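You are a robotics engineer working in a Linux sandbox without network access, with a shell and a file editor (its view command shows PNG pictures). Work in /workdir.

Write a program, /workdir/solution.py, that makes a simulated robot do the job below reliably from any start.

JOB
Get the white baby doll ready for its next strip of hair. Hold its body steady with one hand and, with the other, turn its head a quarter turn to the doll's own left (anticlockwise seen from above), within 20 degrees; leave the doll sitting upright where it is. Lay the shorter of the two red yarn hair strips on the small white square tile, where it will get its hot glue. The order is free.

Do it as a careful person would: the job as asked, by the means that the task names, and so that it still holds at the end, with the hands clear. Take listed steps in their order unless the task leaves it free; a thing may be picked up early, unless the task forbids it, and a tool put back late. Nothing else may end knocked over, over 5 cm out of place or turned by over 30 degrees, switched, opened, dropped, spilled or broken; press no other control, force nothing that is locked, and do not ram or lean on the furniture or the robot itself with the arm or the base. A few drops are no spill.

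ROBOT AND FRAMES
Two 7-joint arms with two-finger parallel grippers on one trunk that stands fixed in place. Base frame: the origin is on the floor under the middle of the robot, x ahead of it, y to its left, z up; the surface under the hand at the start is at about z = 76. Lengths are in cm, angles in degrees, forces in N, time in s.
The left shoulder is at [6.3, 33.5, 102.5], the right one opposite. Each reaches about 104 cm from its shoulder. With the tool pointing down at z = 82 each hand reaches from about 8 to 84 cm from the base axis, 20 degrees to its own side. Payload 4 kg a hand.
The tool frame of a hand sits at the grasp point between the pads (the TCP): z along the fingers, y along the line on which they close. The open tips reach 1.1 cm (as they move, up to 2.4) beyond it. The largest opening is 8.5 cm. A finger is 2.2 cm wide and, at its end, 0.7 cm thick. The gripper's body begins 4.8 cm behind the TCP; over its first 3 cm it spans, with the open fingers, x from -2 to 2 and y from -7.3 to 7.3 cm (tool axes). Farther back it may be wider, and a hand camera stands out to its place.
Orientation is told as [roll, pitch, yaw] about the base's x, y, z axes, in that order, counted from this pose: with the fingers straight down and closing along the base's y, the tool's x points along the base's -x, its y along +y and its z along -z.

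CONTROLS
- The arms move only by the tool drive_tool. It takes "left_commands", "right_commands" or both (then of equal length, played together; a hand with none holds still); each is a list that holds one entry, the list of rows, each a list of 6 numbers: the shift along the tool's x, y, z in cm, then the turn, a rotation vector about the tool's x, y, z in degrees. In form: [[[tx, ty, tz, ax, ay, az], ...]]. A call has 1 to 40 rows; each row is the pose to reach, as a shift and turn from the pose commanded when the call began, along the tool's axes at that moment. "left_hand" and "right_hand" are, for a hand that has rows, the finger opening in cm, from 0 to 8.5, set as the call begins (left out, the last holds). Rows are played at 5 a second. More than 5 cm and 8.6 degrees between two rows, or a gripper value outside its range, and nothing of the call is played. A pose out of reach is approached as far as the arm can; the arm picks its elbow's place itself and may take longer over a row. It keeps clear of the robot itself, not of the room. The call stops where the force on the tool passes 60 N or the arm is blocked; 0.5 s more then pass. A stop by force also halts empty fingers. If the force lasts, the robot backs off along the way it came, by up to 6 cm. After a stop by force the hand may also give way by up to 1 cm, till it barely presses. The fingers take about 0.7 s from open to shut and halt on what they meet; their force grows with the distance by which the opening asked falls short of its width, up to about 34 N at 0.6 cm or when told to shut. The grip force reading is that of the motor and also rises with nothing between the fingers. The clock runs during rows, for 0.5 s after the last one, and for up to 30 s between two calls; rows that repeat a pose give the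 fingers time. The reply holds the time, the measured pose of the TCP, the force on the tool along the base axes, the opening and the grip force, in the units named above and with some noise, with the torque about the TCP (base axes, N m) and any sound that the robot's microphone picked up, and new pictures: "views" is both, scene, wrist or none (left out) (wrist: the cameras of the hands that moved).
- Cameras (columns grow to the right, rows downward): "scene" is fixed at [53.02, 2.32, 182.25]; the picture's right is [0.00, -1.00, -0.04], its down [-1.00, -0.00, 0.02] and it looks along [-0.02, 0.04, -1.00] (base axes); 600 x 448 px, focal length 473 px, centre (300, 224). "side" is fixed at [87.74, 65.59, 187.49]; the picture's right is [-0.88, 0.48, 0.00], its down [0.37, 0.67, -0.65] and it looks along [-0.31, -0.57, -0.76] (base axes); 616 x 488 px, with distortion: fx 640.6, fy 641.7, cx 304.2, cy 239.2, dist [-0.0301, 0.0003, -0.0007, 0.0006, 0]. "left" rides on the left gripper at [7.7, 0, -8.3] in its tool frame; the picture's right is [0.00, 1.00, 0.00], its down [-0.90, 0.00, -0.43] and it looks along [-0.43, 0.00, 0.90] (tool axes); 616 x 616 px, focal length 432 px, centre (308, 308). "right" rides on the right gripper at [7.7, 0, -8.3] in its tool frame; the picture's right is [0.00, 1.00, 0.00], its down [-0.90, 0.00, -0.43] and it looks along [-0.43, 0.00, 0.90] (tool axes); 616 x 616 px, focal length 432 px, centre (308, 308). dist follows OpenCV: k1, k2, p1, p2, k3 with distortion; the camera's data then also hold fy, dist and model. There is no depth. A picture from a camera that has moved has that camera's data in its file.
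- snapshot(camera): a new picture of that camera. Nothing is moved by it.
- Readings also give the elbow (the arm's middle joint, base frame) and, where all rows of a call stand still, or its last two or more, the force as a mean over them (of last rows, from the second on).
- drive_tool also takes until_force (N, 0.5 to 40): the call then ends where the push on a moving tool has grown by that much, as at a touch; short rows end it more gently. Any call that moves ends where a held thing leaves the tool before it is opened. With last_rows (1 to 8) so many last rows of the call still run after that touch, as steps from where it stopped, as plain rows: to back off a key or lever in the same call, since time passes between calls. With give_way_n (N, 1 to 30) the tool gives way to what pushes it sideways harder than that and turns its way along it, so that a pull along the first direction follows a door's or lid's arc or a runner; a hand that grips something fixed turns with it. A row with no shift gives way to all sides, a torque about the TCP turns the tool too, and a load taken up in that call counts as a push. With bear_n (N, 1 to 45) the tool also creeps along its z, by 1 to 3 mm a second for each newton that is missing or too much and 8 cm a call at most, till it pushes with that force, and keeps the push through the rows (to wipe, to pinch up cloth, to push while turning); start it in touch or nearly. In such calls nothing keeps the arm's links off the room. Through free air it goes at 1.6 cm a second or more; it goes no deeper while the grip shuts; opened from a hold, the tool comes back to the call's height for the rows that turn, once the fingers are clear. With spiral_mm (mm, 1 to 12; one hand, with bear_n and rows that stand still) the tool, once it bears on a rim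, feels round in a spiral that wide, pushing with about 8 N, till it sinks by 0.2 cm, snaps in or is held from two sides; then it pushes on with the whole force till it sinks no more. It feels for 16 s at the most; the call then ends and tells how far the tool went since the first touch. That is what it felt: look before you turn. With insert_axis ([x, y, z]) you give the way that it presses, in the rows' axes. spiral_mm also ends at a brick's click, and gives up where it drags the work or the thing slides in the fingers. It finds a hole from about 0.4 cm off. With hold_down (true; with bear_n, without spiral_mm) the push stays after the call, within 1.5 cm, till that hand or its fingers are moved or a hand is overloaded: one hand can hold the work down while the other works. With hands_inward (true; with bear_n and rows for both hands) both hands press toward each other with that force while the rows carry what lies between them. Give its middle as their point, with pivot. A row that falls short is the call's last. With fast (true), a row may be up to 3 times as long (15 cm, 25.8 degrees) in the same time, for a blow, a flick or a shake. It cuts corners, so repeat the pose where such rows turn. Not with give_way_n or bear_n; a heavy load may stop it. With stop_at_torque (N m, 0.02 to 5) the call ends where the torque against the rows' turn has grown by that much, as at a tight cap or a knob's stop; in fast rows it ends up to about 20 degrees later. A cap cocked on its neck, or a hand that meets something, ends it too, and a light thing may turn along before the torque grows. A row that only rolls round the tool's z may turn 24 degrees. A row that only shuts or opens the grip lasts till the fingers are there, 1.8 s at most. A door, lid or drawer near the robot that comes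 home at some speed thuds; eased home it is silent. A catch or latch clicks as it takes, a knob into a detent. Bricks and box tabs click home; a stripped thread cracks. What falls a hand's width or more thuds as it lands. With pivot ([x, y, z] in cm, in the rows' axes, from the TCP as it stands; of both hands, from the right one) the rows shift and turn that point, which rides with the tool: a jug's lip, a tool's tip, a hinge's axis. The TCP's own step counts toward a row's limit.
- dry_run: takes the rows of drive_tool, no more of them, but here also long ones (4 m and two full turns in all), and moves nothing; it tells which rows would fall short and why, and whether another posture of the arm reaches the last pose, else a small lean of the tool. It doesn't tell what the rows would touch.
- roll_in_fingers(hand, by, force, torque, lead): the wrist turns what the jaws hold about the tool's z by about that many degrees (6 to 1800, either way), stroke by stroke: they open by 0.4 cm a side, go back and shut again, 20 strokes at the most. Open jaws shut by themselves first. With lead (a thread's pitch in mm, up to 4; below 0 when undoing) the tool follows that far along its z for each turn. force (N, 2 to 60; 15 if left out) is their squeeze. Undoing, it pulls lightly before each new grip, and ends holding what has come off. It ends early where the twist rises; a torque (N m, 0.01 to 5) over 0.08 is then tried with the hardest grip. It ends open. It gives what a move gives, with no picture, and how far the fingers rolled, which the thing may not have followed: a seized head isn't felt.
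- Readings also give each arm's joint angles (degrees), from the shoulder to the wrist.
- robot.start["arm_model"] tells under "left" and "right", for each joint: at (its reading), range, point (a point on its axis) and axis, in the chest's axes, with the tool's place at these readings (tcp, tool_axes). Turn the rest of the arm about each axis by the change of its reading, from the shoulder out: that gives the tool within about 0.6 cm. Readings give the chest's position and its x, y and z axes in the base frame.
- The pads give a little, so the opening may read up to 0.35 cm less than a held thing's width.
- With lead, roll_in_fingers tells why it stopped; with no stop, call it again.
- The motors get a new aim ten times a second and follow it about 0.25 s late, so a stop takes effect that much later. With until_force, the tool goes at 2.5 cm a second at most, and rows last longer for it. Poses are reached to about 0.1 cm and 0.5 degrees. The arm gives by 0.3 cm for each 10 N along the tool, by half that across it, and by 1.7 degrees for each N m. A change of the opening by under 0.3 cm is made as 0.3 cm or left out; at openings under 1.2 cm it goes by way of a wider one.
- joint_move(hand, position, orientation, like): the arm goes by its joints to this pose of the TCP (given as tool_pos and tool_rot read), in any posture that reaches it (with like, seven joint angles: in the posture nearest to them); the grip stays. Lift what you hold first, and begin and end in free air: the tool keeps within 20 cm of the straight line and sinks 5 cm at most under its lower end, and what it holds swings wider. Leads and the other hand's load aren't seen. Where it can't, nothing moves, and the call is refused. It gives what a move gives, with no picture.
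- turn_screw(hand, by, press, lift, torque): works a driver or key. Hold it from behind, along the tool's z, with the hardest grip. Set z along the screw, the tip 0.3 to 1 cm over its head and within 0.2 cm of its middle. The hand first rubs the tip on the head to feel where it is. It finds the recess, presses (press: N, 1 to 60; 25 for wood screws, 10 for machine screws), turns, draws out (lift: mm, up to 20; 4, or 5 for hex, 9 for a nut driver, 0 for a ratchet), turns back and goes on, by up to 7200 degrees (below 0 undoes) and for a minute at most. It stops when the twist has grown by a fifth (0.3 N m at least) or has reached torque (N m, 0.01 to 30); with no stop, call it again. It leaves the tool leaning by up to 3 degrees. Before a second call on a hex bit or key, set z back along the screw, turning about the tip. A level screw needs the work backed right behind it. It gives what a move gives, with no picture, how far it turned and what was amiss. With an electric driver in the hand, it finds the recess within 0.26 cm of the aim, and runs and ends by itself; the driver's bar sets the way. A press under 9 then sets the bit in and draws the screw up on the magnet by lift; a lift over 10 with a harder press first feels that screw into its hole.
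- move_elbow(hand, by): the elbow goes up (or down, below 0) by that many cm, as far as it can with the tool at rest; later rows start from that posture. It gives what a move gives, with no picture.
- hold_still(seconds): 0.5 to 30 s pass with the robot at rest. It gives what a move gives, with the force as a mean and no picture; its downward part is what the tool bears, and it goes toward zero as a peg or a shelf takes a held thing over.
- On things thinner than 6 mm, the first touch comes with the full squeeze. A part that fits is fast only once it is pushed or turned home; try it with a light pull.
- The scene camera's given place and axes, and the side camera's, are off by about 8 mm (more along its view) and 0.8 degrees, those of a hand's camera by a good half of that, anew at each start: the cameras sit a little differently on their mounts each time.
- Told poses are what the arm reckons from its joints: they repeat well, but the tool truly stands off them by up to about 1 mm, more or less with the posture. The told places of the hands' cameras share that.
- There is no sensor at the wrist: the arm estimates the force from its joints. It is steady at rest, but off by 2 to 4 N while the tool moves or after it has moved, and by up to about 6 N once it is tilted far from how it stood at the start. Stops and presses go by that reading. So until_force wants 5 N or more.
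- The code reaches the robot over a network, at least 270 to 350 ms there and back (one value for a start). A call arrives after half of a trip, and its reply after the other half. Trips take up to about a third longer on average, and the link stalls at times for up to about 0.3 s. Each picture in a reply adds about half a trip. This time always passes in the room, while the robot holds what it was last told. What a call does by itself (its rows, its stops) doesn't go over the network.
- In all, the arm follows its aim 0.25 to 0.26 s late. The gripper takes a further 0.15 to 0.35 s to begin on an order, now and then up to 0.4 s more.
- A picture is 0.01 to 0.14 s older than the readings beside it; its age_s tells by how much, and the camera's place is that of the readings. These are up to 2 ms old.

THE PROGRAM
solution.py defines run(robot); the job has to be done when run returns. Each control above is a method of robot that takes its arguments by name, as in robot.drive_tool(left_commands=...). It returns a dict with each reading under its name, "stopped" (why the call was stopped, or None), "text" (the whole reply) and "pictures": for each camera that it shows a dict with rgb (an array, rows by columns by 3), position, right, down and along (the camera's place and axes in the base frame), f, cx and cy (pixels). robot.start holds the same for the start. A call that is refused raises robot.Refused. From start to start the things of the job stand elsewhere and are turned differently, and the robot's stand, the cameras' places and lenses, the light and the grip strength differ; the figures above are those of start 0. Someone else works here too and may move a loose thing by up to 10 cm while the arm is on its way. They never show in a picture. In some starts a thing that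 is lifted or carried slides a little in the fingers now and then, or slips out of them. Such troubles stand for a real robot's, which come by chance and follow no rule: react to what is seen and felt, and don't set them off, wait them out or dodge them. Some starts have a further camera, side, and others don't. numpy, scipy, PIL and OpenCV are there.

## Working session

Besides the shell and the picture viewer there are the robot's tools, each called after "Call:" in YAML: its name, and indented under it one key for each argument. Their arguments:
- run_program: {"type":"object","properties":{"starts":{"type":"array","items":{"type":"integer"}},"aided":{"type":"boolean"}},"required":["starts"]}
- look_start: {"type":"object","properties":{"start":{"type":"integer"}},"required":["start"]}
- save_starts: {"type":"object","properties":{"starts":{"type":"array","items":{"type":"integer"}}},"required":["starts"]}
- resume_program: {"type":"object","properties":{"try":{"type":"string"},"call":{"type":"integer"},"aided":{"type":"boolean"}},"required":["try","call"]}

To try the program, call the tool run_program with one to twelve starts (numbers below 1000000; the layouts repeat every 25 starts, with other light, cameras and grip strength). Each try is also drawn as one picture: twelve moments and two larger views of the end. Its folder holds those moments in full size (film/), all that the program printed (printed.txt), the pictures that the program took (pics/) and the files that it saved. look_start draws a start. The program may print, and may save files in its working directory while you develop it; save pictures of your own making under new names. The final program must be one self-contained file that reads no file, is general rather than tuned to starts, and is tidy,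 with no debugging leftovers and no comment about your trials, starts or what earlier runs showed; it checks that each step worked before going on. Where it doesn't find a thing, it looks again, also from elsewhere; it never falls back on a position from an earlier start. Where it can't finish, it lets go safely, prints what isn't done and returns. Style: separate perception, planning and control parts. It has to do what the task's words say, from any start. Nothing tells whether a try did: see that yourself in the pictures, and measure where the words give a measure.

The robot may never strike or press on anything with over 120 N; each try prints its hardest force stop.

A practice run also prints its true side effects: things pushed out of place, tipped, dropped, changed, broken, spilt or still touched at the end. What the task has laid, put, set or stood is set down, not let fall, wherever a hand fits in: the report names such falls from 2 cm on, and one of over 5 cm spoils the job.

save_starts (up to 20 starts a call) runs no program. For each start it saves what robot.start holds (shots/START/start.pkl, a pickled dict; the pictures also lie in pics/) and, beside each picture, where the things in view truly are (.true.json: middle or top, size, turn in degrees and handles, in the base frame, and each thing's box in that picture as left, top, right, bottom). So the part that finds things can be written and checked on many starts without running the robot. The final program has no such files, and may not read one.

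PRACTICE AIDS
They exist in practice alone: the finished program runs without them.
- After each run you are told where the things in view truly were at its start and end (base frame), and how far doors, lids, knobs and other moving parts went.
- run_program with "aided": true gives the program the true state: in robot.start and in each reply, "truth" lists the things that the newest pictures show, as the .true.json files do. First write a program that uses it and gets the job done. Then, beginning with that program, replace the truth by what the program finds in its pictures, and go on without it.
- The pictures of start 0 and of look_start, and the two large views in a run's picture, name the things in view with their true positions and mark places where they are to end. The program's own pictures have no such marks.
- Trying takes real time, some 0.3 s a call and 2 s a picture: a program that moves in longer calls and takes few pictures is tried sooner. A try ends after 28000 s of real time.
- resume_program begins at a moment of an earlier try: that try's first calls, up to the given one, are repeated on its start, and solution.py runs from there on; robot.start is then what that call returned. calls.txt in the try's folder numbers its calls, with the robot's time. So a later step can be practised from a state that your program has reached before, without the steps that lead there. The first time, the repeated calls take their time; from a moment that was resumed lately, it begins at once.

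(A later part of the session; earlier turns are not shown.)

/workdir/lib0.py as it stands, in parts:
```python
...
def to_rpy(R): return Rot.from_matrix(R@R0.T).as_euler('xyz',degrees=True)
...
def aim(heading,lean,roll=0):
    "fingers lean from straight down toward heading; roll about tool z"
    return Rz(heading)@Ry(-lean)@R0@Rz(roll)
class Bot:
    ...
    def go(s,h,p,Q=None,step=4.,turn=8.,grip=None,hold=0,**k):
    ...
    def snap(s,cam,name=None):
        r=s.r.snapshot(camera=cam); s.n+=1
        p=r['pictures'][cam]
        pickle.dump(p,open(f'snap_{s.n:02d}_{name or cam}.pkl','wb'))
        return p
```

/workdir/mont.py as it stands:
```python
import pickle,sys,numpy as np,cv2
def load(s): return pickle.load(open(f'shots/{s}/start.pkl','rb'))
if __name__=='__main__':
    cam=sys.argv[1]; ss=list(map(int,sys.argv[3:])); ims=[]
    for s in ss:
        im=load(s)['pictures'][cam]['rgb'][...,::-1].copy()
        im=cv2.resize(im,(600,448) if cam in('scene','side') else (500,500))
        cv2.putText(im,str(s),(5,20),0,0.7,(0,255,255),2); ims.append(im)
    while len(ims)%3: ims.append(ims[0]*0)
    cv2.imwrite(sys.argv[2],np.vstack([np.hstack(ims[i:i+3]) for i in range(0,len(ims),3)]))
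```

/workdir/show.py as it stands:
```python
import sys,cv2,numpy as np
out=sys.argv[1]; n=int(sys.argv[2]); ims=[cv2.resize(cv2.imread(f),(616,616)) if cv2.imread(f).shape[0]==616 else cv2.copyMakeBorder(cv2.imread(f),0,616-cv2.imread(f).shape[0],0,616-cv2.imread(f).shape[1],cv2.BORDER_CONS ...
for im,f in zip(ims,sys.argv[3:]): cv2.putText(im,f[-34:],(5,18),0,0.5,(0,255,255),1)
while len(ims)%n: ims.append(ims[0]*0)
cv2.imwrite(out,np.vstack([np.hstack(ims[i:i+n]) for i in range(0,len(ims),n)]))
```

View /workdir/v/a.png

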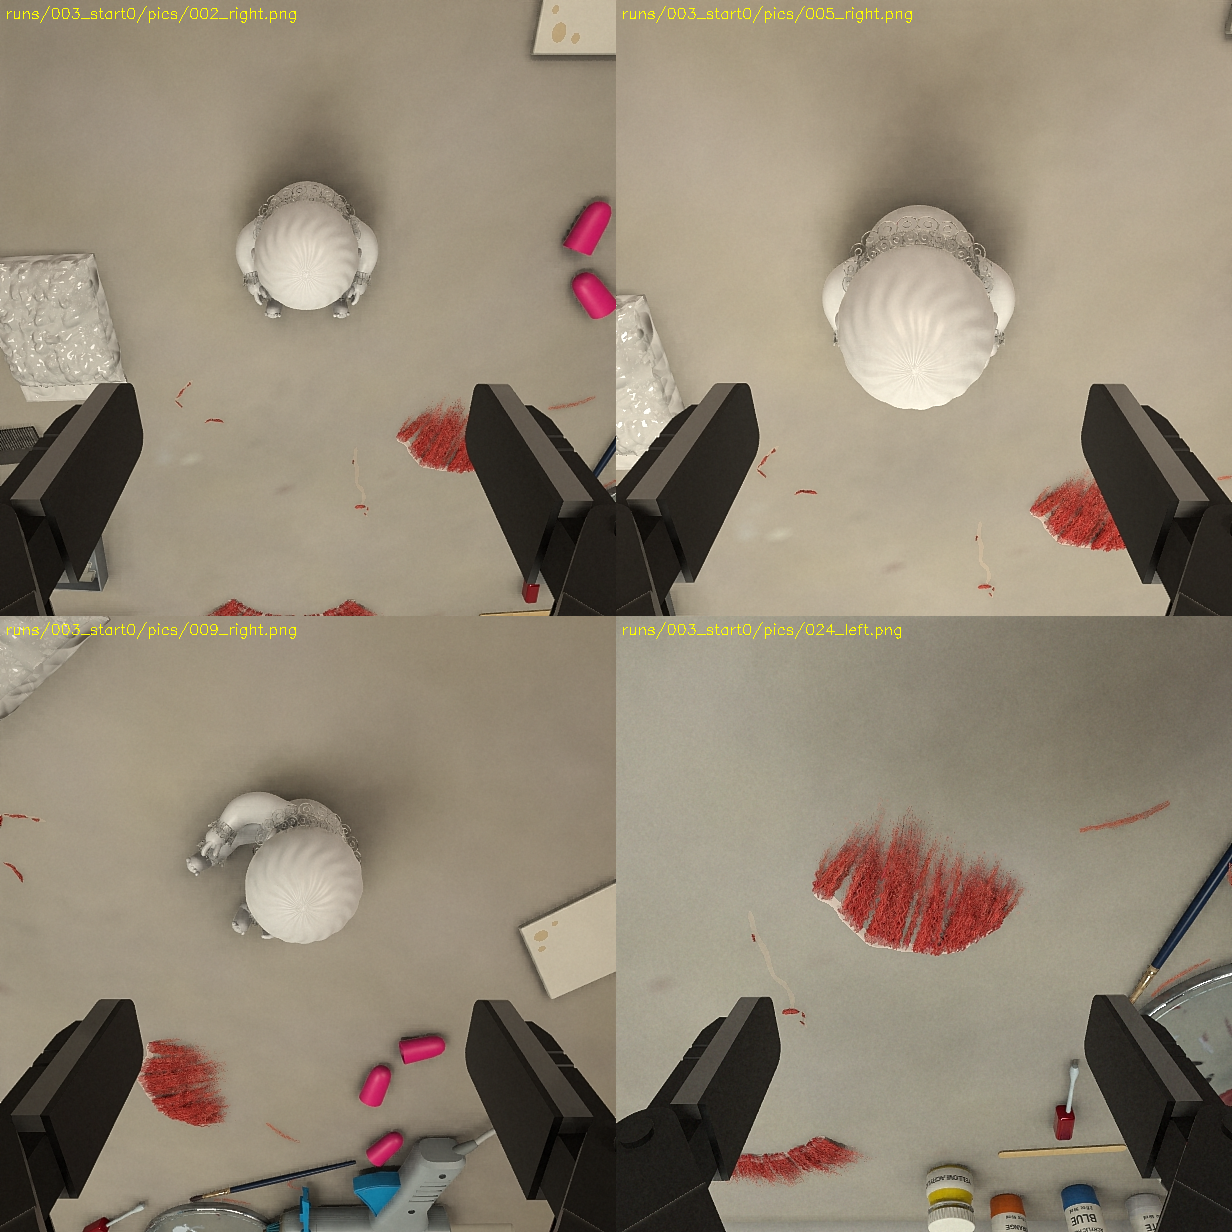

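```bash
cd /workdir; cat > kin0.py <<'E'
from lib0 import *
class Arm:
    def __init__(s,start,h):
        m=start['arm_model'][h]; C=np.array(start['chest axes']).T; c=np.array(start['chest position'])
        s.at=np.array(m['at']); s.lim=np.array(m['range']); s.pt=np.array(m['point'])@C.T+c
        s.ax=np.array(m['axis'])@C.T; s.ax/=np.linalg.norm(s.ax,axis=1)[:,None]
        s.p=C@np.array(m['tcp'])+c; s.R=C@np.array(m['tool_axes']).T
    def fk(s,q):
        R=np.eye(3); t=np.zeros(3); P=[];A=[]
        Rs=Rot.from_rotvec(s.ax*np.radians(q-s.at)[:,None]).as_matrix()
        for i in range(7):
            P.append(R@s.pt[i]+t); A.append(R@s.ax[i])
            t=t+R@(s.pt[i]-Rs[i]@s.pt[i]); R=R@Rs[i]
        return R@s.p+t,R@s.R,np.array(P),np.array(A)
    def ik(s,p,R,q,it=80):
        q=np.array(q,float)
        for _ in range(it):
            pp,RR,P,A=s.fk(q)
            e=np.r_[p-pp,30*Rot.from_matrix(R@RR.T).as_rotvec()]
            if np.linalg.norm(e)<0.02: break
            J=np.vstack([np.cross(A,pp-P).T,30*A.T])
            dq=np.degrees(J.T@np.linalg.solve(J@J.T+4*np.eye(6),e))
            dq*=min(1,15/np.abs(dq).max())
            q=np.clip(q+dq,s.lim[:,0]+2,s.lim[:,1]-2)
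        return q,np.linalg.norm(e)
E
python3 - <<'E'
from kin0 import *
from mont import load
np.set_printoptions(precision=1,suppress=True,linewidth=150)
st=load(0)
a=Arm(st,'right'); p,R,P,A=a.fk(np.array([4.7, 45.6, -45.1, 57.3, 30.5, 87.2, 138.5])); print(p,to_rpy(R),P[3])
def follow(a,q,wps):
    p,R,_,_=a.fk(q)
    for p1,R1 in wps:
        rv=Rot.from_matrix(R.T@R1).as_rotvec()
        for f in np.linspace(0,1,21)[1:]:
            q,e=a.ik(p+(np.array(p1)-p)*f,R@Rot.from_rotvec(rv*f).as_matrix(),q)
        p,R=np.array(p1,float),R1
        print('   ',q,'%.2f'%e,a.fk(q)[2][3],a.fk(q)[2][5])
for h in('left','right'):
  a=Arm(st,h)
  for D in[(59,-10),(54,-20),(54,0),(64,0),(46,-22),(46,6)]:
    print(h,D); x,y=D
    follow(a,a.at,[((x-8,y,100),aim(0,0,90)),((x-8,y,95),aim(0,30,180)),((x-9,y,84),aim(0,65,180)),((x-1,y,78.5),aim(0,65,180))])
E
```

```text
[ 59.  -10.1 100.1] [ 0.  -0.1 -0.2] [ 35.7 -31.3 132.2]
left (59, -10)
    [  26.4   71.5 -109.1   42.1   90.9  115.   173. ] 13.36 [ 42.2  16.6 116.4] [ 51.   -9.9 130.9]
    [ 20.4  62.6 -83.1  81.9  91.6  92.7 173. ] 45.60 [ 41.1  21.1 122.4] [ 35.3  -9.8 121.7]
    [ 89.4  58.9  30.5 105.   90.3  36.4 173. ] 13.88 [  7.   -3.2 123.9] [21.9 -9.7 97. ]
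    [ 92.6  78.2  54.5  96.9  90.8  11.2 173. ] 7.63 [  4.9  -8.3 110.6] [30.  -9.5 91.5]
left (54, -20)
    [  44.1   70.  -105.    22.6   95.8  113.9  173. ] 15.15 [ 35.2   6.6 117.4] [ 45.8 -19.7 130.9]
    [ 37.1  64.5 -78.   66.7  91.6  95.1 173. ] 45.76 [ 36.7  11.1 121.2] [ 30.4 -19.7 121.7]
    [ 73.2  61.   -8.7  85.9  90.2  68.8 173. ] 22.98 [ 17.2  -2.  122.9] [ 16.9 -19.8  97. ]
    [ 72.2  68.3   3.6  79.2  90.1  55.9 173. ] 22.61 [ 18.5  -4.  118. ] [ 24.9 -19.7  91.5]
left (54, 0)
    [   9.8   72.1 -113.7   72.2   78.4  115.   173. ] 4.72 [ 45.5  27.6 116. ] [ 46.1   0.  131. ]
    [  8.6  65.1 -97.5 104.2  92.1 102.5 173. ] 39.63 [ 43.7  28.5 120.8] [ 30.3   0.1 121.7]
    [106.8  64.8  50.8 126.3 115.8  22.1 160.6] 0.00 [ -4.3  -3.9 119.9] [16.9 -0.  97.1]
    [ 90.8  70.9  43.5 117.8 127.2  28.9 152.6] 0.01 [  6.2  -6.9 115.8] [24.9 -0.  91.6]
left (64, 0)
    [  12.9   72.3 -111.4   49.9   88.7  115.   173. ] 15.98 [ 45.2  25.4 115.8] [ 56.2   0.2 130.9]
    [  4.2  61.5 -86.6  91.5  91.7  88.4 173. ] 48.09 [ 42.7  31.5 123.1] [ 40.2   0.2 121.6]
    [ 88.1  62.1  44.9 118.1 127.2  27.5 161.8] 0.00 [  8.   -4.3 121.8] [26.9 -0.  97.1]
    [ 75.9  70.1  41.  106.7 133.   28.9 158.6] 0.00 [ 16.4  -5.3 116.4] [34.9 -0.  91.6]
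left (46, -22)
    [  45.    70.9 -107.4   36.3   92.1  115.   173. ] 6.92 [ 34.9   6.  116.8] [ 38.  -21.9 130.9]
    [ 44.   64.9 -80.2  69.1  91.6 100.5 173. ] 41.28 [ 33.9   7.5 120.9] [ 22.4 -21.7 121.7]
    [ 75.3  63.6 -20.7  83.2  90.3  81.8 173. ] 22.81 [ 16.1  -3.2 121.3] [  8.9 -21.8  97. ]
    [ 74.7  68.6  -7.1  79.3  90.2  67.8 173. ] 22.35 [ 16.8  -4.6 117.9] [ 16.9 -21.8  91.5]
left (46, 6)
    [  -3.2   60.2 -105.4   92.7   58.8  101.9  173. ] 0.02 [ 42.1  36.4 123.9] [ 38.    6.  130.9]
    [  13.9   73.8 -114.2  115.1   83.5  115.   173. ] 31.71 [ 45.4  24.7 114.8] [ 23.5   3.7 122.8]
    [115.   62.1  43.1 139.9 112.4  30.3 153.3] 0.00 [ -9.1  -1.2 121.8] [ 8.9  6.  97.1]
    [ 96.6  70.3  37.3 133.5 128.8  39.6 141.1] 0.01 [  2.1  -6.5 116.3] [16.9  6.  91.6]
right (59, -10)
    [  9.   32.2 -31.   76.   16.4  76.2  50. ] 0.00 [ 28.  -30.1 138.3] [ 51.  -10.  130.9]
    [ 42.2  18.7   5.7 112.   33.9  29.1 -64.1] 0.01 [ 16.4 -24.3 142.3] [ 35.6 -10.  121.8]
    [ 104.4   90.3   78.8  139.    23.4  -38.1 -112. ] 0.00 [ -3.4   8.  101.6] [ 22.  -10.   97.1]
    [  93.2   99.2   76.1  127.1   17.9  -39.6 -114. ] 0.01 [ 4.7  8.4 95.1] [ 30.  -10.   91.6]
right (54, -20)
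    [ -7.1  21.4 -34.7  93.   12.8  69.6  59.7] 0.02 [ 20.9 -35.5 141.8] [ 46. -20. 131.]
    [ 20.3   8.   -8.2 127.3  41.   22.9 -63.2] 0.01 [ 11.6 -31.5 144.1] [ 30.5 -20.  121.8]
    [  19.7   74.5  -41.9  143.   130.   115.  -173. ] 5.87 [ 44.3 -20.  114.1] [ 20.6 -14.6  94.2]
    [   4.6   78.2  -36.9  142.   153.4  111.2 -160.3] 0.01 [ 47.  -30.3 111.4] [ 24.9 -20.   91.6]
right (54, 0)
    [ 21.9  34.1 -31.5  72.9  17.5  77.6  37.3] 0.00 [ 27.9 -24.9 137.5] [ 46.   -0.  130.9]
    [ 56.1  22.8   4.  105.3  36.6  38.7 -79.1] 0.00 [ 15.6 -19.7 141.2] [ 30.5  -0.  121.8]
    [  61.6   53.2  -13.5  124.7  108.2   74.2 -173. ] 0.15 [ 22.5  -3.7 127.8] [17.   0.  97.1]
    [  52.2   61.8  -10.6  116.4  120.2   71.8 -172.8] 0.00 [ 29.1  -4.1 122.5] [24.9  0.  91.6]
right (64, 0)
    [ 22.5  45.4 -27.8  51.   19.4  87.3  46.3] 0.00 [ 33.7 -22.2 132.2] [ 56.   -0.  130.9]
    [ 48.6  30.3   7.7  92.5  26.6  37.8 -61.1] 0.00 [ 20.5 -17.3 138.7] [ 40.5  -0.  121.8]
    [ 102.1   83.    74.2  118.6   29.4  -16.6 -115.1] 0.00 [ -1.8   8.1 107. ] [27.   0.  97.1]
    [  91.    91.6   73.1  107.2   26.   -18.8 -116.7] 0.01 [  6.3   9.1 100.7] [35.   0.  91.6]
right (46, -22)
    [-16.8  10.7 -41.6 106.6   7.8  65.5  62.5] 0.00 [ 12.9 -35.8 143.9] [ 38. -22. 131.]
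    [-37.9  -3.4 -66.1 137.4  32.7  20.4 -57.4] 0.02 [  3.  -31.8 144.4] [ 22.5 -22.  121.8]
    [ -56.5  -95.5 -108.6  143.    15.1  -51.2 -114.5] 27.90 [-18.2   1.1  97.9] [ 10.7 -10.5  93.6]
    [ -79.2 -124.  -101.2  143.    16.2  -70.7 -132.2] 11.55 [-1.7  0.7 78.4] [ 20.7 -18.7  88.9]
right (46, 6)
    [ 31.2  32.6 -33.6  76.1  17.9  76.5  25.3] 0.00 [ 25.5 -21.9 138.1] [ 38.    6.  130.9]
    [ 66.5  24.3  -0.5 102.9  39.1  47.3 -92.6] 0.00 [ 13.4 -17.3 140.8] [ 22.5   6.  121.8]
    [  99.4   54.    19.5  117.5   84.1   49.6 -167.4] 0.00 [  1.    0.8 127.1] [ 9.   6.  97.1]
    [  75.5   61.1    1.8  112.2  102.2   61.9 -173. ] 0.04 [ 15.8   2.5 122.8] [17.   6.  91.6]
```

```bash
cd /workdir; cat > t1.py <<'E'
from kin0 import *
from mont import load
np.set_printoptions(precision=1,suppress=True,linewidth=150)
st=load(0)
def follow(a,q,wps):
    p,R,_,_=a.fk(q)
    for p1,R1 in wps:
        rv=Rot.from_matrix(R.T@R1).as_rotvec()
        for f in np.linspace(0,1,21)[1:]:
            q,e=a.ik(p+(np.array(p1)-p)*f,R@Rot.from_rotvec(rv*f).as_matrix(),q)
        p,R=np.array(p1,float),R1
        print('   ',q,'%.2f'%e,a.fk(q)[2][3],a.fk(q)[2][5])
a=Arm(st,'left')
for D in[(59,-10),(54,-20),(54,0),(64,0),(46,-22),(46,6)]:
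    print(D); x,y=D
    follow(a,a.at,[((x-8,y,100),aim(0,0,-90)),((x-8,y,95),aim(0,30,180)),((x-9,y,84),aim(0,65,180)),((x-1,y,78.5),aim(0,65,180))])
E
python3 t1.py
```

```text
(59, -10)
    [47.9 47.  12.3 43.6 -9.  90.  50.6] 0.01 [ 27.1  10.5 131. ] [ 51.  -10.  130.9]
    [ 82.   41.5  47.3  83.9 -10.3  44.  -42.4] 0.00 [ 10.7   5.2 133.7] [ 35.5 -10.  121.8]
    [109.   79.1  69.2 105.2 -16.1   6.7 -71.1] 0.00 [ -6.6  -6.5 109.8] [ 22.  -10.   97.1]
    [ 97.3  85.6  66.   96.2 -17.1   2.3 -71.9] 0.00 [  1.6  -8.8 105.1] [ 30.  -10.   91.6]
(54, -20)
    [ 54.6  57.4  10.1  21.8  -8.7 101.   39.2] 0.01 [ 27.    4.4 125. ] [ 46.  -20.  130.9]
    [ 85.4  48.1  43.   68.3  -6.5  55.3 -55.2] 0.00 [  9.3   1.6 130.3] [ 30.5 -20.  121.8]
    [111.6  79.9  67.5  87.2  -1.   26.5 -88.5] 0.00 [ -8.4  -5.9 109.2] [ 17.  -20.   97.1]
    [101.3  86.5  66.   80.   -2.1  21.7 -89.5] 0.00 [ -1.3  -8.4 104.4] [ 25.  -20.   91.6]
(54, 0)
    [45.7 30.5 10.9 74.  -5.7 75.9 55. ] 0.00 [ 21.4  18.  138.6] [ 46.    0.  130.9]
    [ 87.   28.1  48.1 106.4   1.4  32.3 -47.5] 0.00 [  7.8  12.9 139.4] [ 30.5   0.  121.8]
    [114.9  76.4  66.7 126.6 -12.   -8.7 -76.5] 0.00 [-10.4  -4.6 111.8] [17.   0.  97.1]
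    [101.5  83.6  62.4 118.3 -12.3 -15.5 -77.9] 0.00 [ -1.4  -8.2 106.6] [25.   0.  91.6]
(64, 0)
    [ 39.4  42.9  14.7  52.1 -10.   86.1  62.2] 0.00 [ 28.6  15.2 133.2] [ 56.    0.  130.9]
    [ 73.6  36.5  48.5  93.5 -15.2  35.8 -26.9] 0.00 [ 13.9   8.8 136. ] [ 40.5   0.  121.8]
    [ 95.8  70.3  58.9 118.5 -30.6 -17.4 -46.8] 0.00 [  2.8  -6.7 116.1] [27.   0.  97.1]
    [ 83.4  77.5  54.6 107.  -29.2 -20.  -48.1] 0.00 [ 11.6  -7.8 111.1] [35.   0.  91.6]
(46, -22)
    [62.1 49.9  8.  37.7 -6.1 92.7 32.8] 0.01 [ 21.6   4.8 129.5] [ 38.  -22.  130.9]
    [ 94.   46.7  42.5  70.9  -2.9  57.4 -64.1] 0.00 [  4.6   2.1 131. ] [ 22.5 -22.  121.8]
    [118.4  78.2  64.   84.9   5.7  35.9 -97.3] 0.00 [-12.8  -3.7 110.5] [  9.  -22.   97.1]
    [108.9  84.7  62.8  80.5   4.9  29.  -98.3] 0.00 [ -6.7  -7.  105.8] [ 17.  -22.   91.6]
(46, 6)
    [44.3 17.4  5.7 94.4 -1.9 68.3 51.9] 0.02 [ 15.4  24.6 142.6] [ 38.   6. 131.]
    [ 81.1  12.7  27.1 122.2  35.   33.7 -82.8] 0.00 [  8.1  23.7 143.4] [ 22.5   6.  121.8]
    [  46.2   72.1  -53.1  137.6  102.7  115.  -173. ] 5.40 [ 34.2   4.8 115.9] [ 9.   6.  97.1]
    [  33.9   77.6  -44.8  131.5  124.1  112.8 -171.2] 0.01 [ 40.4  10.8 111.9] [16.9  6.  91.6]
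```

```bash
cd /workdir; cat lib0.py > solution.py; cat >> solution.py <<'E'
def run(robot):
    b=Bot(robot)
    T={t['name']:t for t in robot.start['truth']}
    H=np.array(T['doll head']['centre']); S=np.array(T['yarn hair strip']['centre'])
    x,y,_=H
    b.go('right',[x-5,y-35,105],aim(0,0,90))
    b.go('left',[x-10,y+8,103],aim(0,0,-90))
    b.go('left',[x-10,y,97],aim(0,30,180)); b.snap('left'); print(b.last['left_elbow'])
    b.go('left',[x-11,y,86],aim(0,62,180)); b.snap('left'); print(b.last['left_elbow'])
    b.go('left',[x-9,y,82],aim(0,62,180)); b.snap('left'); print(b.last['left_elbow'])
    b.go('right',[x-5,y-30,98],aim(90,20,180)); b.snap('right')
    b.go('right',[x-8,y-22,83],aim(90,60,180)); b.snap('right')
    b.go('right',[x-14,y-18,82],aim(90,62,180)); b.snap('right')
    b.go('right',[x,y-12,82],aim(90,62,180)); b.snap('right')
    b.snap('side'); b.snap('scene')
E
```

```text
(no output)
```

Call:
run_program:
  starts: [0]
  aided: true

```text
start 0: the program ran to its end; ended at 28 s after 18 calls; force stops 0; side effects: none; picture: runs/004_start0/film.png
truly, at the start (base frame, cm): baby doll middle [58.8, -10.0, 79.5], turned -90.0 degrees; doll head middle [59.0, -10.0, 86.0], turned to -0.0 degrees (shut 0.0, open 90.0); yarn hair strip middle [80.3, 3.7, 76.1], its own corners [[79.2, 9.2, 76.1], [77.0, 0.7, 76.1], [83.5, 1.0, 76.1], [84.0, 6.7, 76.1]], 100% lying open; drip tile middle [45.0, 8.0, 76.3], turned -90.0 degrees; doll right arm middle [60.6, -13.5, 80.5], turned to -0.0 degrees (shut 0.0, open 60.0); doll left arm middle [60.6, -6.5, 80.5], turned to -0.0 degrees (shut 0.0, open 60.0); doll right leg middle [61.9, -12.5, 77.1], turned to -0.0 degrees (shut 0.0, open 80.0); doll left leg middle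 [61.9, -7.5, 77.1], turned to -0.0 degrees (shut 0.0, open 80.0)
truly, at the end (base frame, cm): baby doll middle [58.8, -10.0, 79.5], turned -90.0 degrees; doll head middle [59.0, -10.0, 86.0], turned to -0.0 degrees (shut 0.0, open 90.0); yarn hair strip middle [80.3, 3.7, 76.1], its own corners [[79.2, 9.2, 76.1], [77.0, 0.7, 76.1], [83.5, 1.0, 76.1], [84.0, 6.7, 76.1]], 100% lying open; drip tile middle [45.0, 8.0, 76.3], turned -90.0 degrees; doll right arm middle [60.6, -13.5, 80.5], turned to -0.0 degrees (shut 0.0, open 60.0); doll right leg middle [61.9, -12.5, 77.1], turned to -0.0 degrees (shut 0.0, open 80.0); doll left arm middle [60.6, -6.5, 80.5], turned to -0.0 degrees (shut 0.0, open 60.0); doll left leg middle [61.9, -7.5, 77.1], turned to -0.0 degrees (shut 0.0, open 80.0); moss bag middle [67.9, -31.0, 77.0]; glue trimming middle [75.2, -21.2, 76.1], its own corners [[73.8, -19.9, 76.1], [75.3, -21.8, 76.1], [76.4, -22.0, 76.1], [76.5, -21.3, 76.1]], 100% lying open; glue trimming middle [78.2, -18.6, 76.1], its own corners [[77.9, -18.2, 76.1], [77.9, -19.0, 76.1], [78.5, -19.4, 76.1], [78.5, -17.9, 76.1]], 100% lying open; display base middle [60.0, -43.5, 76.6], turned -90.0 degrees; silicone finger cap middle [59.8, 10.8, 76.7], turned 161.0 degrees; silicone finger cap middle [65.0, 12.3, 76.7], turned -137.0 degrees; glue trimming middle [85.6, -4.8, 76.1], its own corners [[81.4, -5.1, 76.1], [81.3, -5.5, 76.1], [89.5, -4.7, 76.1], [88.5, -4.1, 76.1]], 100% lying open; yarn comb middle [82.0, -44.0, 76.2], turned -82.0 degrees
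truly, parts that move: doll head turns from 0 (shut) to 90 (open) degrees: -0 at the start, -0 to -0 on the way, -0 at the end; doll right arm turns from 0 (shut) to 60 (open) degrees: -0 at the start, -0 to -0 on the way, -0 at the end; doll left arm turns from 0 (shut) to 60 (open) degrees: -0 at the start, -0 to -0 on the way, -0 at the end; doll right leg turns from 0 (shut) to 80 (open) degrees: -0 at the start, -0 to -0 on the way, -0 at the end; doll left leg turns from 0 (shut) to 80 (open) degrees: -0 at the start, -0 to -0 on the way, -0 at the end
right -> [ 54. -45. 105.] err 0.04 0.3 q [-30.5, 28.8, -28.0, 71.1, 13.0, 83.4, 94.0] F [1.0, 0.4, 0.2] gap 8.53 0.0 t 3.1 None
left -> [ 49.  -2. 103.] err 0.07 0.3 q [45.1, 35.0, 12.1, 60.8, -6.8, 84.7, 55.2] F [0.1, -1.1, 0.7] gap 8.53 0.1 t 6.3 None
left -> [ 49. -10.  97.] err 0.05 0.4 q [83.6, 37.9, 45.4, 85.1, -5.2, 45.2, -46.6] F [1.4, -1.5, 0.0] gap 8.53 0.0 t 9.7 None
[9.59, 7.09, 135.41]
left -> [ 48. -10.  86.] err 0.10 0.4 q [52.6, 54.9, -28.4, 104.5, 103.8, 76.7, -148.6] F [4.6, -5.8, 0.7] gap 8.53 0.2 t 15.7 None
[27.3, 6.19, 126.91]
left -> [ 50. -10.  82.] err 0.14 0.4 q [52.2, 60.5, -25.6, 102.3, 108.1, 76.1, -151.9] F [3.7, -6.1, 0.8] gap 8.53 0.0 t 17.6 None
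[28.8, 4.5, 123.41]
right -> [ 54. -40.  98.] err 0.09 0.4 q [-39.2, 35.2, -33.2, 79.2, -1.1, 73.7, 100.7] F [-0.5, -1.2, -1.7] gap 8.53 0.0 t 19.6 None
right -> [ 51. -32.  83.] err 0.09 0.6 q [-53.9, 67.3, -42.9, 89.9, -16.4, 61.4, 124.9] F [-1.1, -1.6, -2.0] gap 8.53 0.2 t 22.3 None
right -> [ 45. -28.  82.] err 0.07 0.6 q [-58.1, 67.2, -44.8, 104.8, -17.4, 49.8, 129.3] F [0.9, -0.5, -1.0] gap 8.53 0.0 t 24.1 None
right -> [ 59. -22.  82.] err 0.07 0.4 q [-40.2, 72.8, -45.5, 80.7, -19.1, 56.4, 118.8] F [-1.3, -0.6, -2.8] gap 8.53 0.0 t 26.2 None
```

```bash
cd /workdir; P=runs/004_start0/pics; ls $P | grep png; python3 show.py v/a.png 3 $(ls $P/*.png | grep -v 000_)
```

```text
000_left.png
000_right.png
000_scene.png
000_side.png
005_left.png
008_left.png
010_left.png
012_right.png
015_right.png
017_right.png
019_right.png
020_side.png
021_scene.png
```

View /workdir/v/a.png

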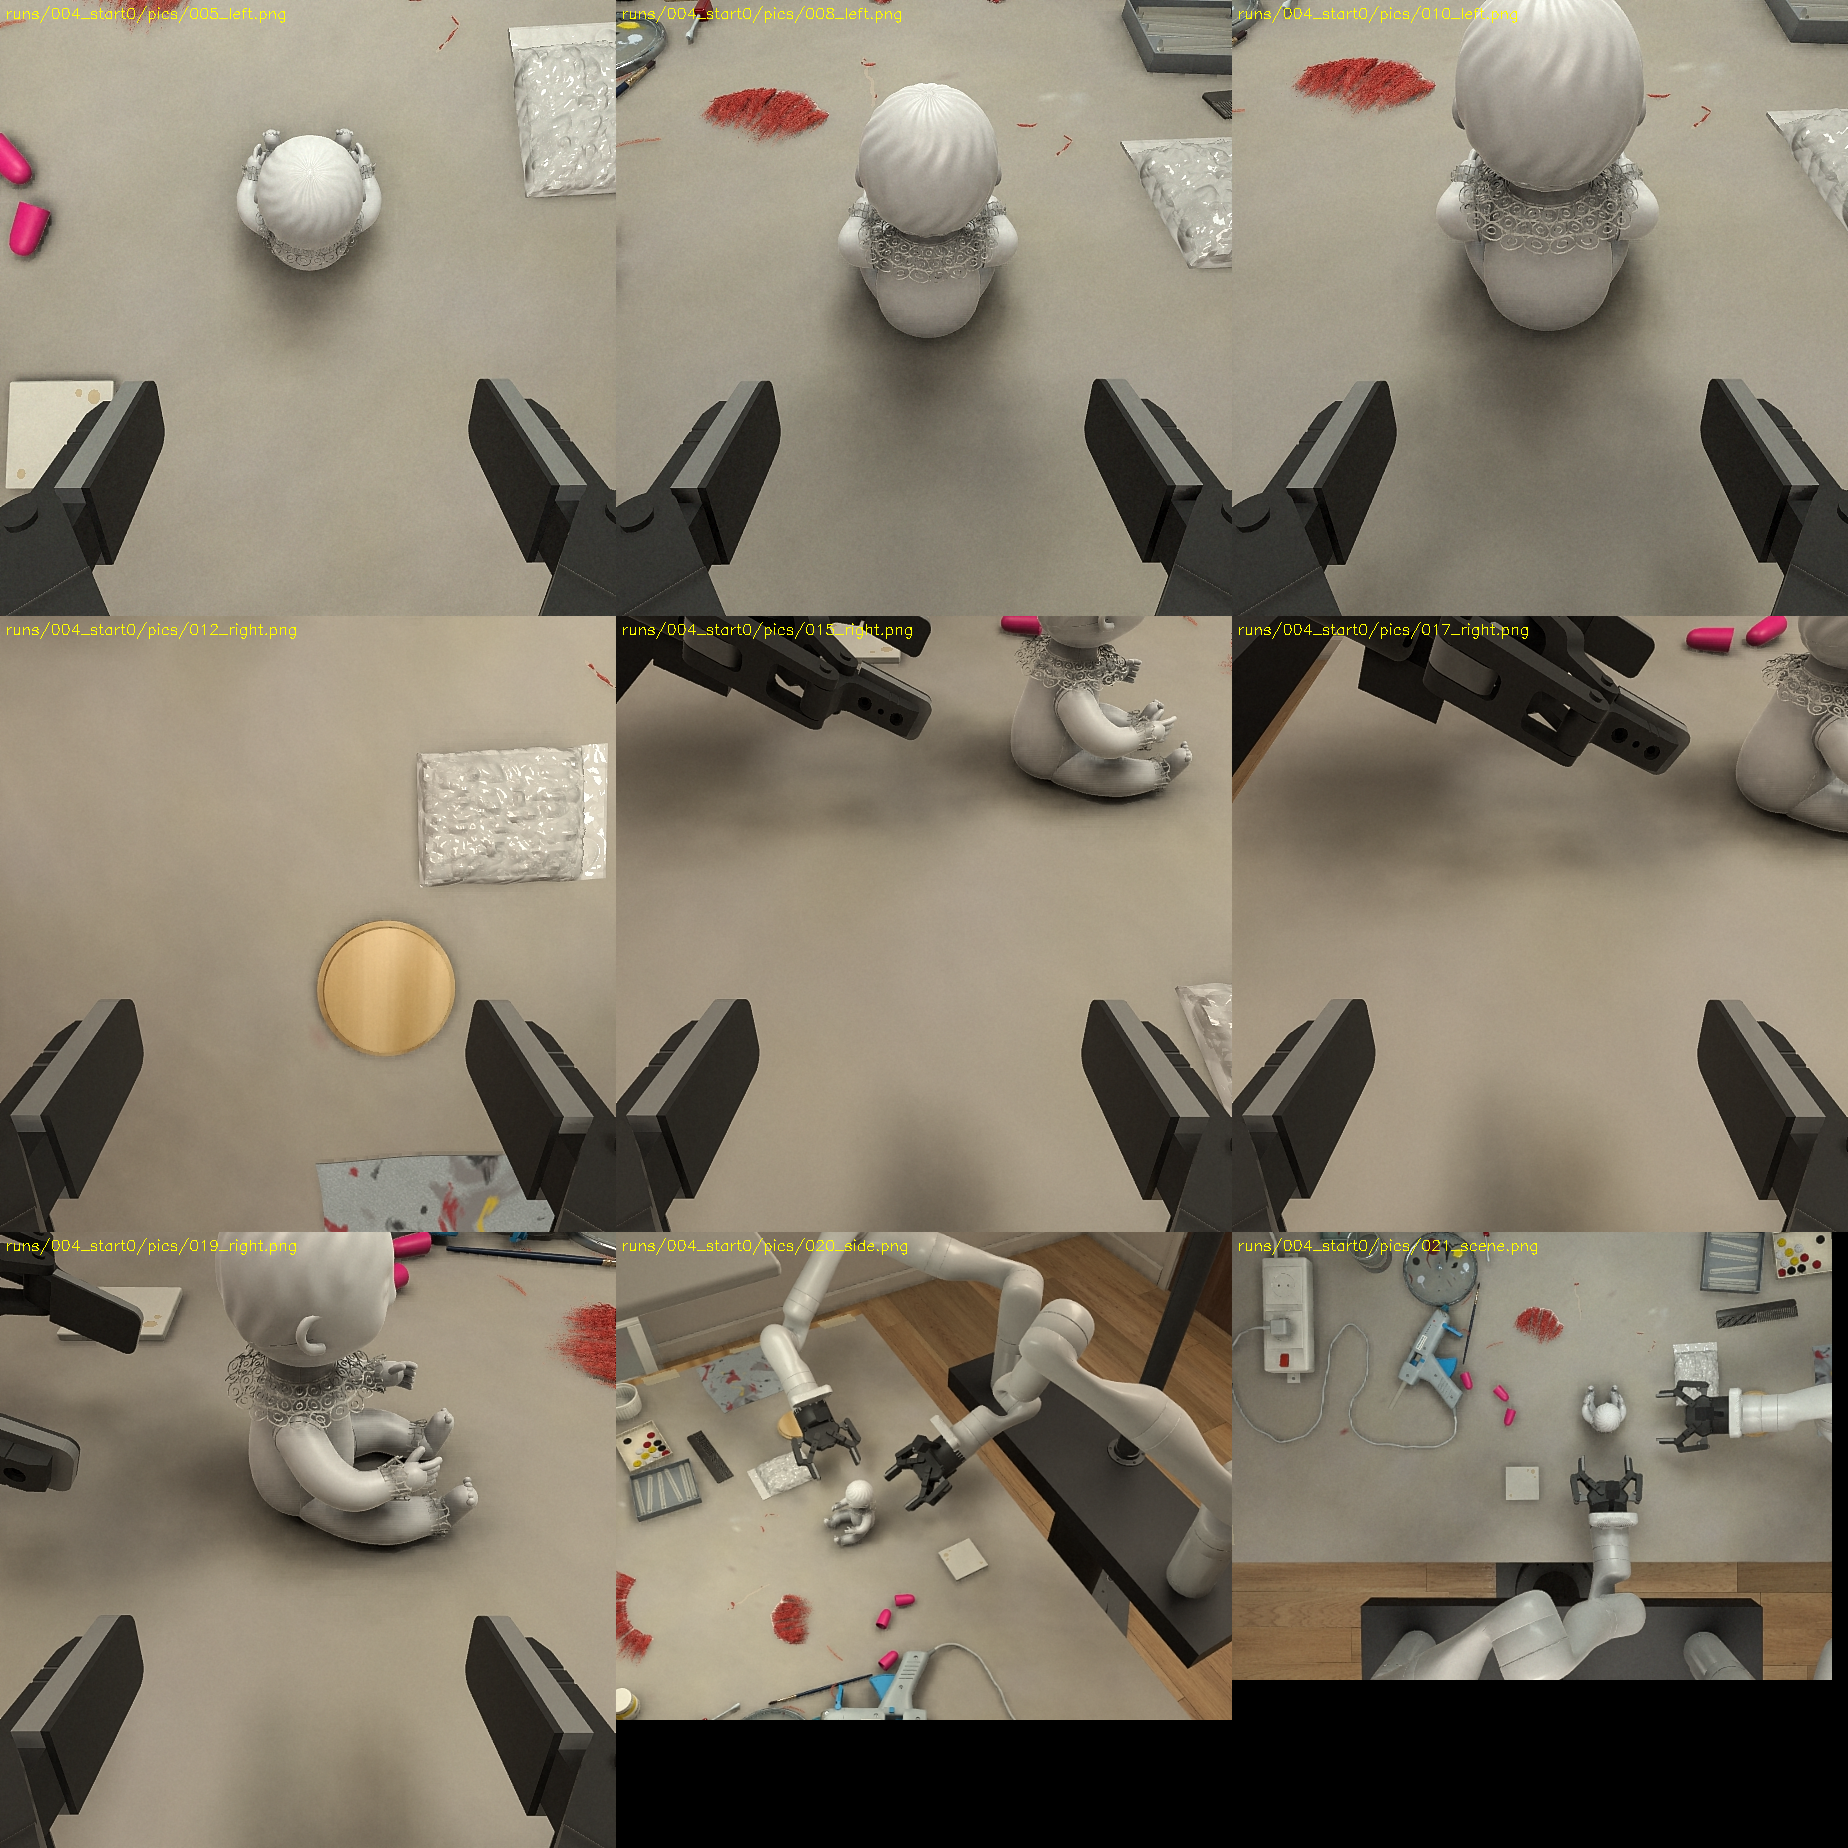

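```bash
cd /workdir; cat > grid.py <<'E'
import pickle,cv2,numpy as np
def proj(p,X):
    X=np.asarray(X,float)-p['position']; z=X@p['along']
    return np.stack([p['cx']+p['f']*(X@p['right'])/z,p['cy']+p['f']*(X@p['down'])/z],-1)
def overlay(p,fn,us,vs,box,k=3,gamma=1):
    im=p['rgb'][...,::-1]; im=(255*(im/255.)**gamma).astype(np.uint8)
    im=cv2.resize(im[box[1]:box[3],box[0]:box[2]],None,fx=k,fy=k,interpolation=cv2.INTER_CUBIC)
    q=lambda X: tuple(((proj(p,X)-box[:2])*k).astype(int))
    for u in us:
        cv2.line(im,q(fn(u,vs[0])),q(fn(u,vs[-1])),(255,0,0),1); cv2.putText(im,'%g'%u,q(fn(u,vs[0])),0,.4,(0,255,255),1)
    for v in vs:
        cv2.line(im,q(fn(us[0],v)),q(fn(us[-1],v)),(0,0,255),1); cv2.putText(im,'%g'%v,q(fn(us[0],v)),0,.4,(0,255,255),1)
    return im
E
python3 - <<'E'
from grid import *
from lib0 import *
L=lambda n: pickle.load(open(f'runs/004_start0/{n}.pkl','rb'))
a=overlay(L('snap_07_right'),lambda u,v:[u,-12.8,v],np.arange(55,66),np.arange(76,88),(180,0,520,340))
b=overlay(L('snap_03_left'),lambda u,v:[58.8,u,v],np.arange(-15,-4),np.arange(76,90),(140,0,480,340))
cv2.imwrite('v/a.png',np.hstack([a,b]))
R=aim(0,62,180)
c=overlay(L('snap_06_right'),lambda u,v:np.array([50,-10,82])+R@[v,2,u],np.arange(-16,3),np.arange(-8,4),(0,0,500,250),gamma=.5)
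cv2.imwrite('v/b.png',c); print(R)
E
```

```text
[[ 4.69471563e-01  5.74936847e-17  8.82947593e-01]
 [ 1.22464680e-16 -1.00000000e+00  0.00000000e+00]
 [ 8.82947593e-01  1.08129894e-16 -4.69471563e-01]]
```

View /workdir/v/a.png

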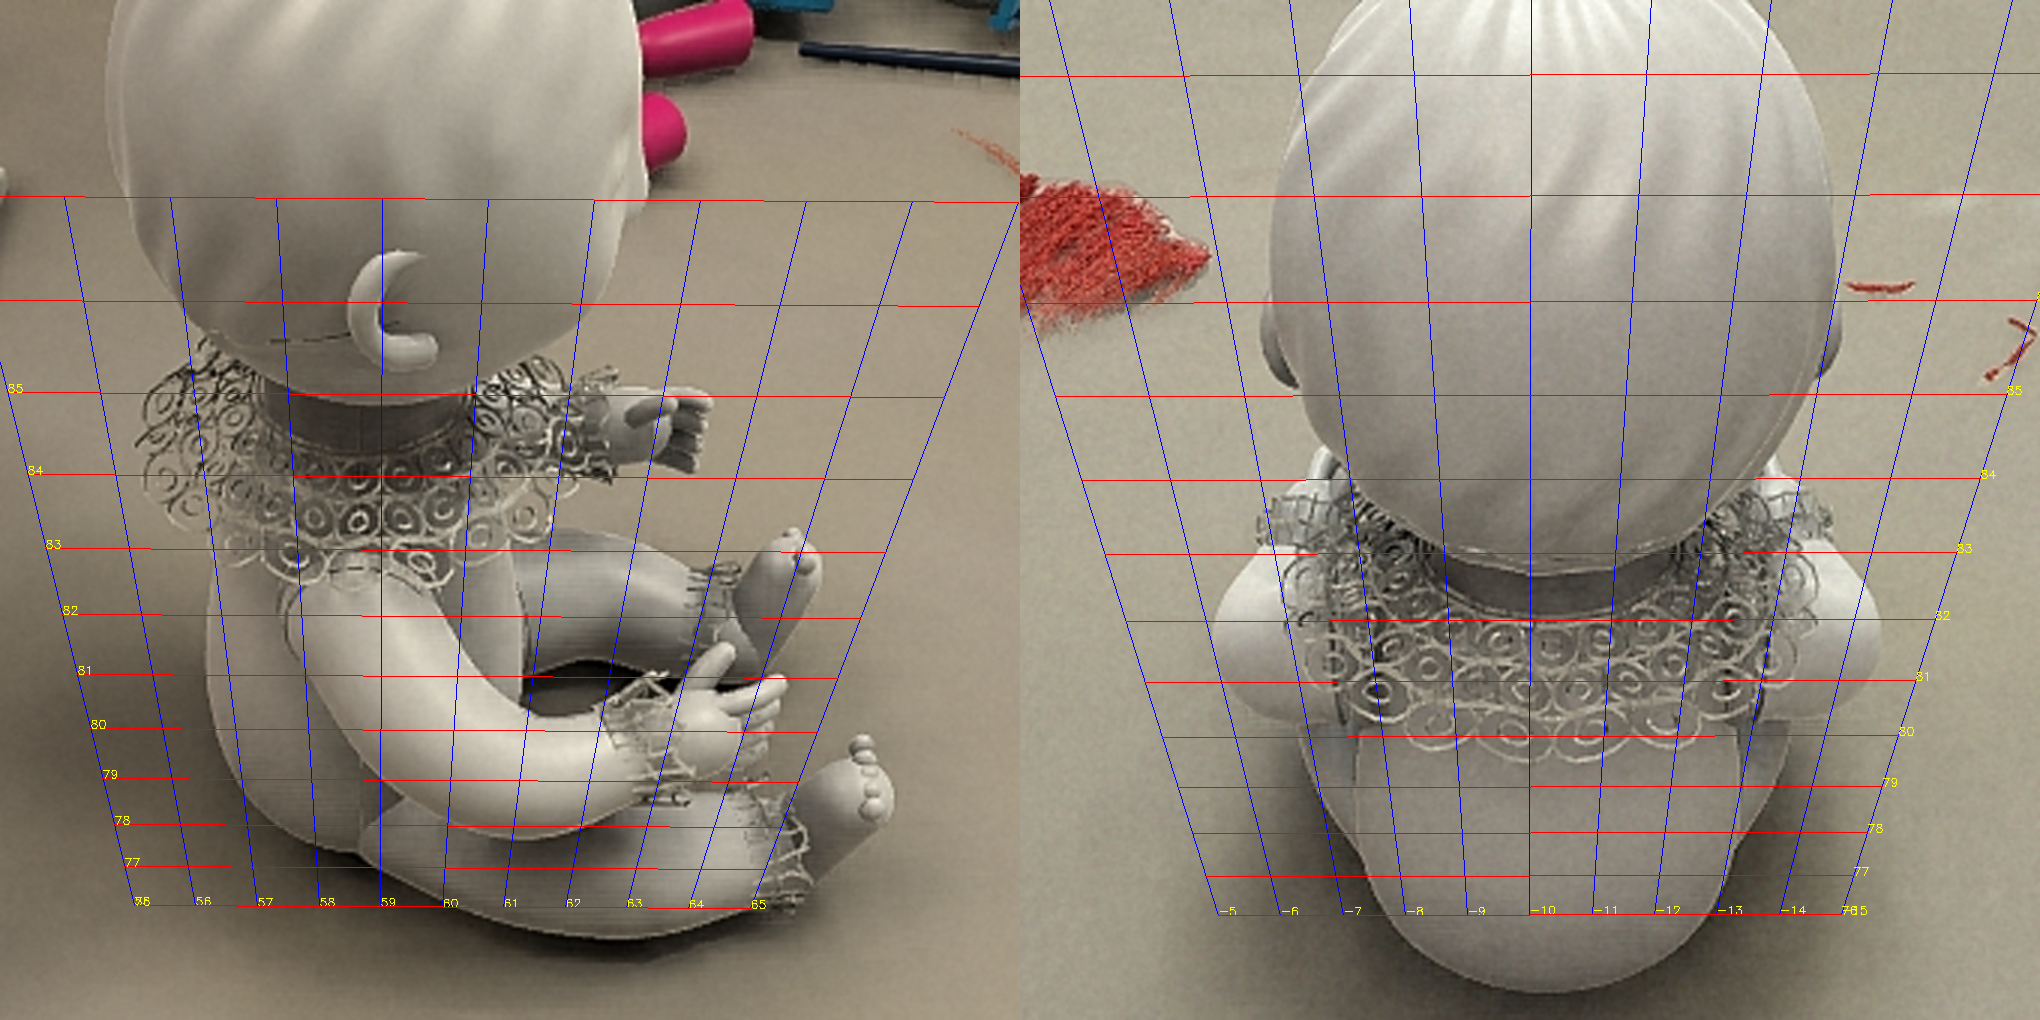

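View /workdir/v/b.png

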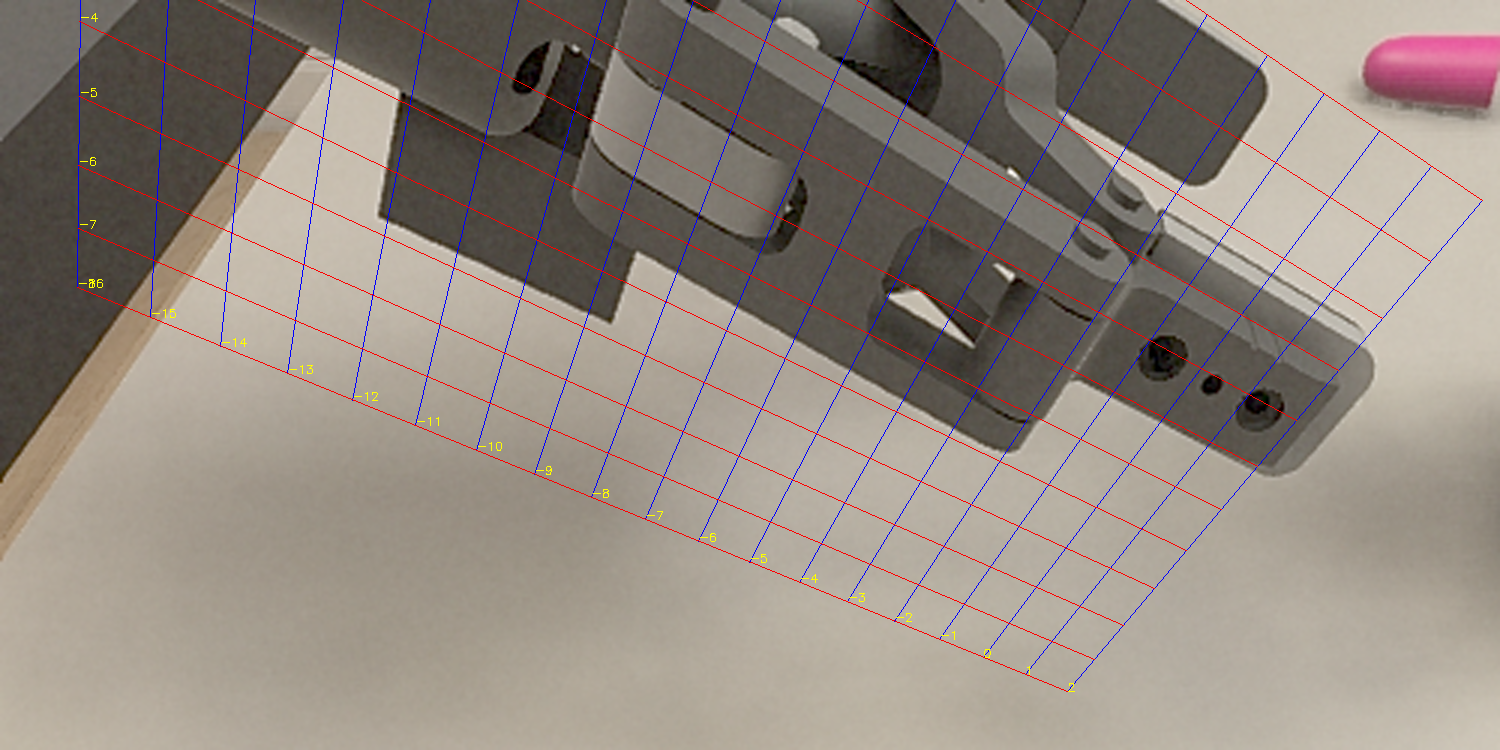

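```bash
cd /workdir; cat lib0.py > solution.py; cat >> solution.py <<'E'
def tr(b):
    T={t['name']:t for t in b.last['truth']}
    print('   TRUTH',{k:(v['centre'],v.get('now'),v.get('yaw'),v.get('tilt')) for k,v in T.items() if k.startswith('doll') or k=='baby doll'})
def run(robot):
    b=Bot(robot)
    T={t['name']:t for t in robot.start['truth']}
    H=np.array(T['doll head']['centre']); S=np.array(T['yarn hair strip']['centre'])
    x,y,_=H
    b.go('right',[x-2,y-25,105],aim(0,0,110))
    b.go('right',[x+2,y-20,103],aim(0,0,225))
    b.go('left',[x-10,y+8,103],aim(0,0,-90))
    b.go('left',[x-10,y,97],aim(0,30,180))
    b.go('left',[x-11,y,86],aim(0,63,180))
    b.go('left',[x-7,y,80],aim(0,63,180))
    b.go('left',[x-1.8,y,78.4],aim(0,63,180),step=1); b.snap('left'); tr(b)
    b.go('left',[x-1.8,y,78.4],aim(0,63,180),grip=6.6,hold=3); 
    b.go('left',[x-1.8,y,78.4],aim(0,63,180),grip=0,hold=6); b.snap('left'); tr(b)
    b.go('right',[x,y,100],aim(0,0,225)); b.snap('right')
    b.go('right',[x,y,87.3],aim(0,0,225),step=1.5); b.snap('right'); b.snap('left'); b.snap('side')
    b.go('right',[x,y,87.3],aim(0,0,225),grip=0,hold=6); b.snap('left'); tr(b)
    for a in (210,195,180,165,150,135):
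        r=b.go('right',[x,y,87.3],aim(0,0,a),turn=4,hold=2,views='wrist'); print(r['right_moment'],r['left_moment'],r['left_wrist_force']); tr(b)
    b.snap('left'); b.snap('side')
    b.go('right',[x,y,87.3],aim(0,0,135),grip=8.5,hold=6); 
    b.go('right',[x,y,100],aim(0,0,135)); b.snap('right'); b.snap('left'); tr(b)
    b.go('left',[x-1.8,y,78.4],aim(0,63,180),grip=8.5,hold=6); 
    b.go('left',[x-9,y,82],aim(0,63,180),step=1.5); b.snap('left'); tr(b)
E
```

```text
(no output)
```

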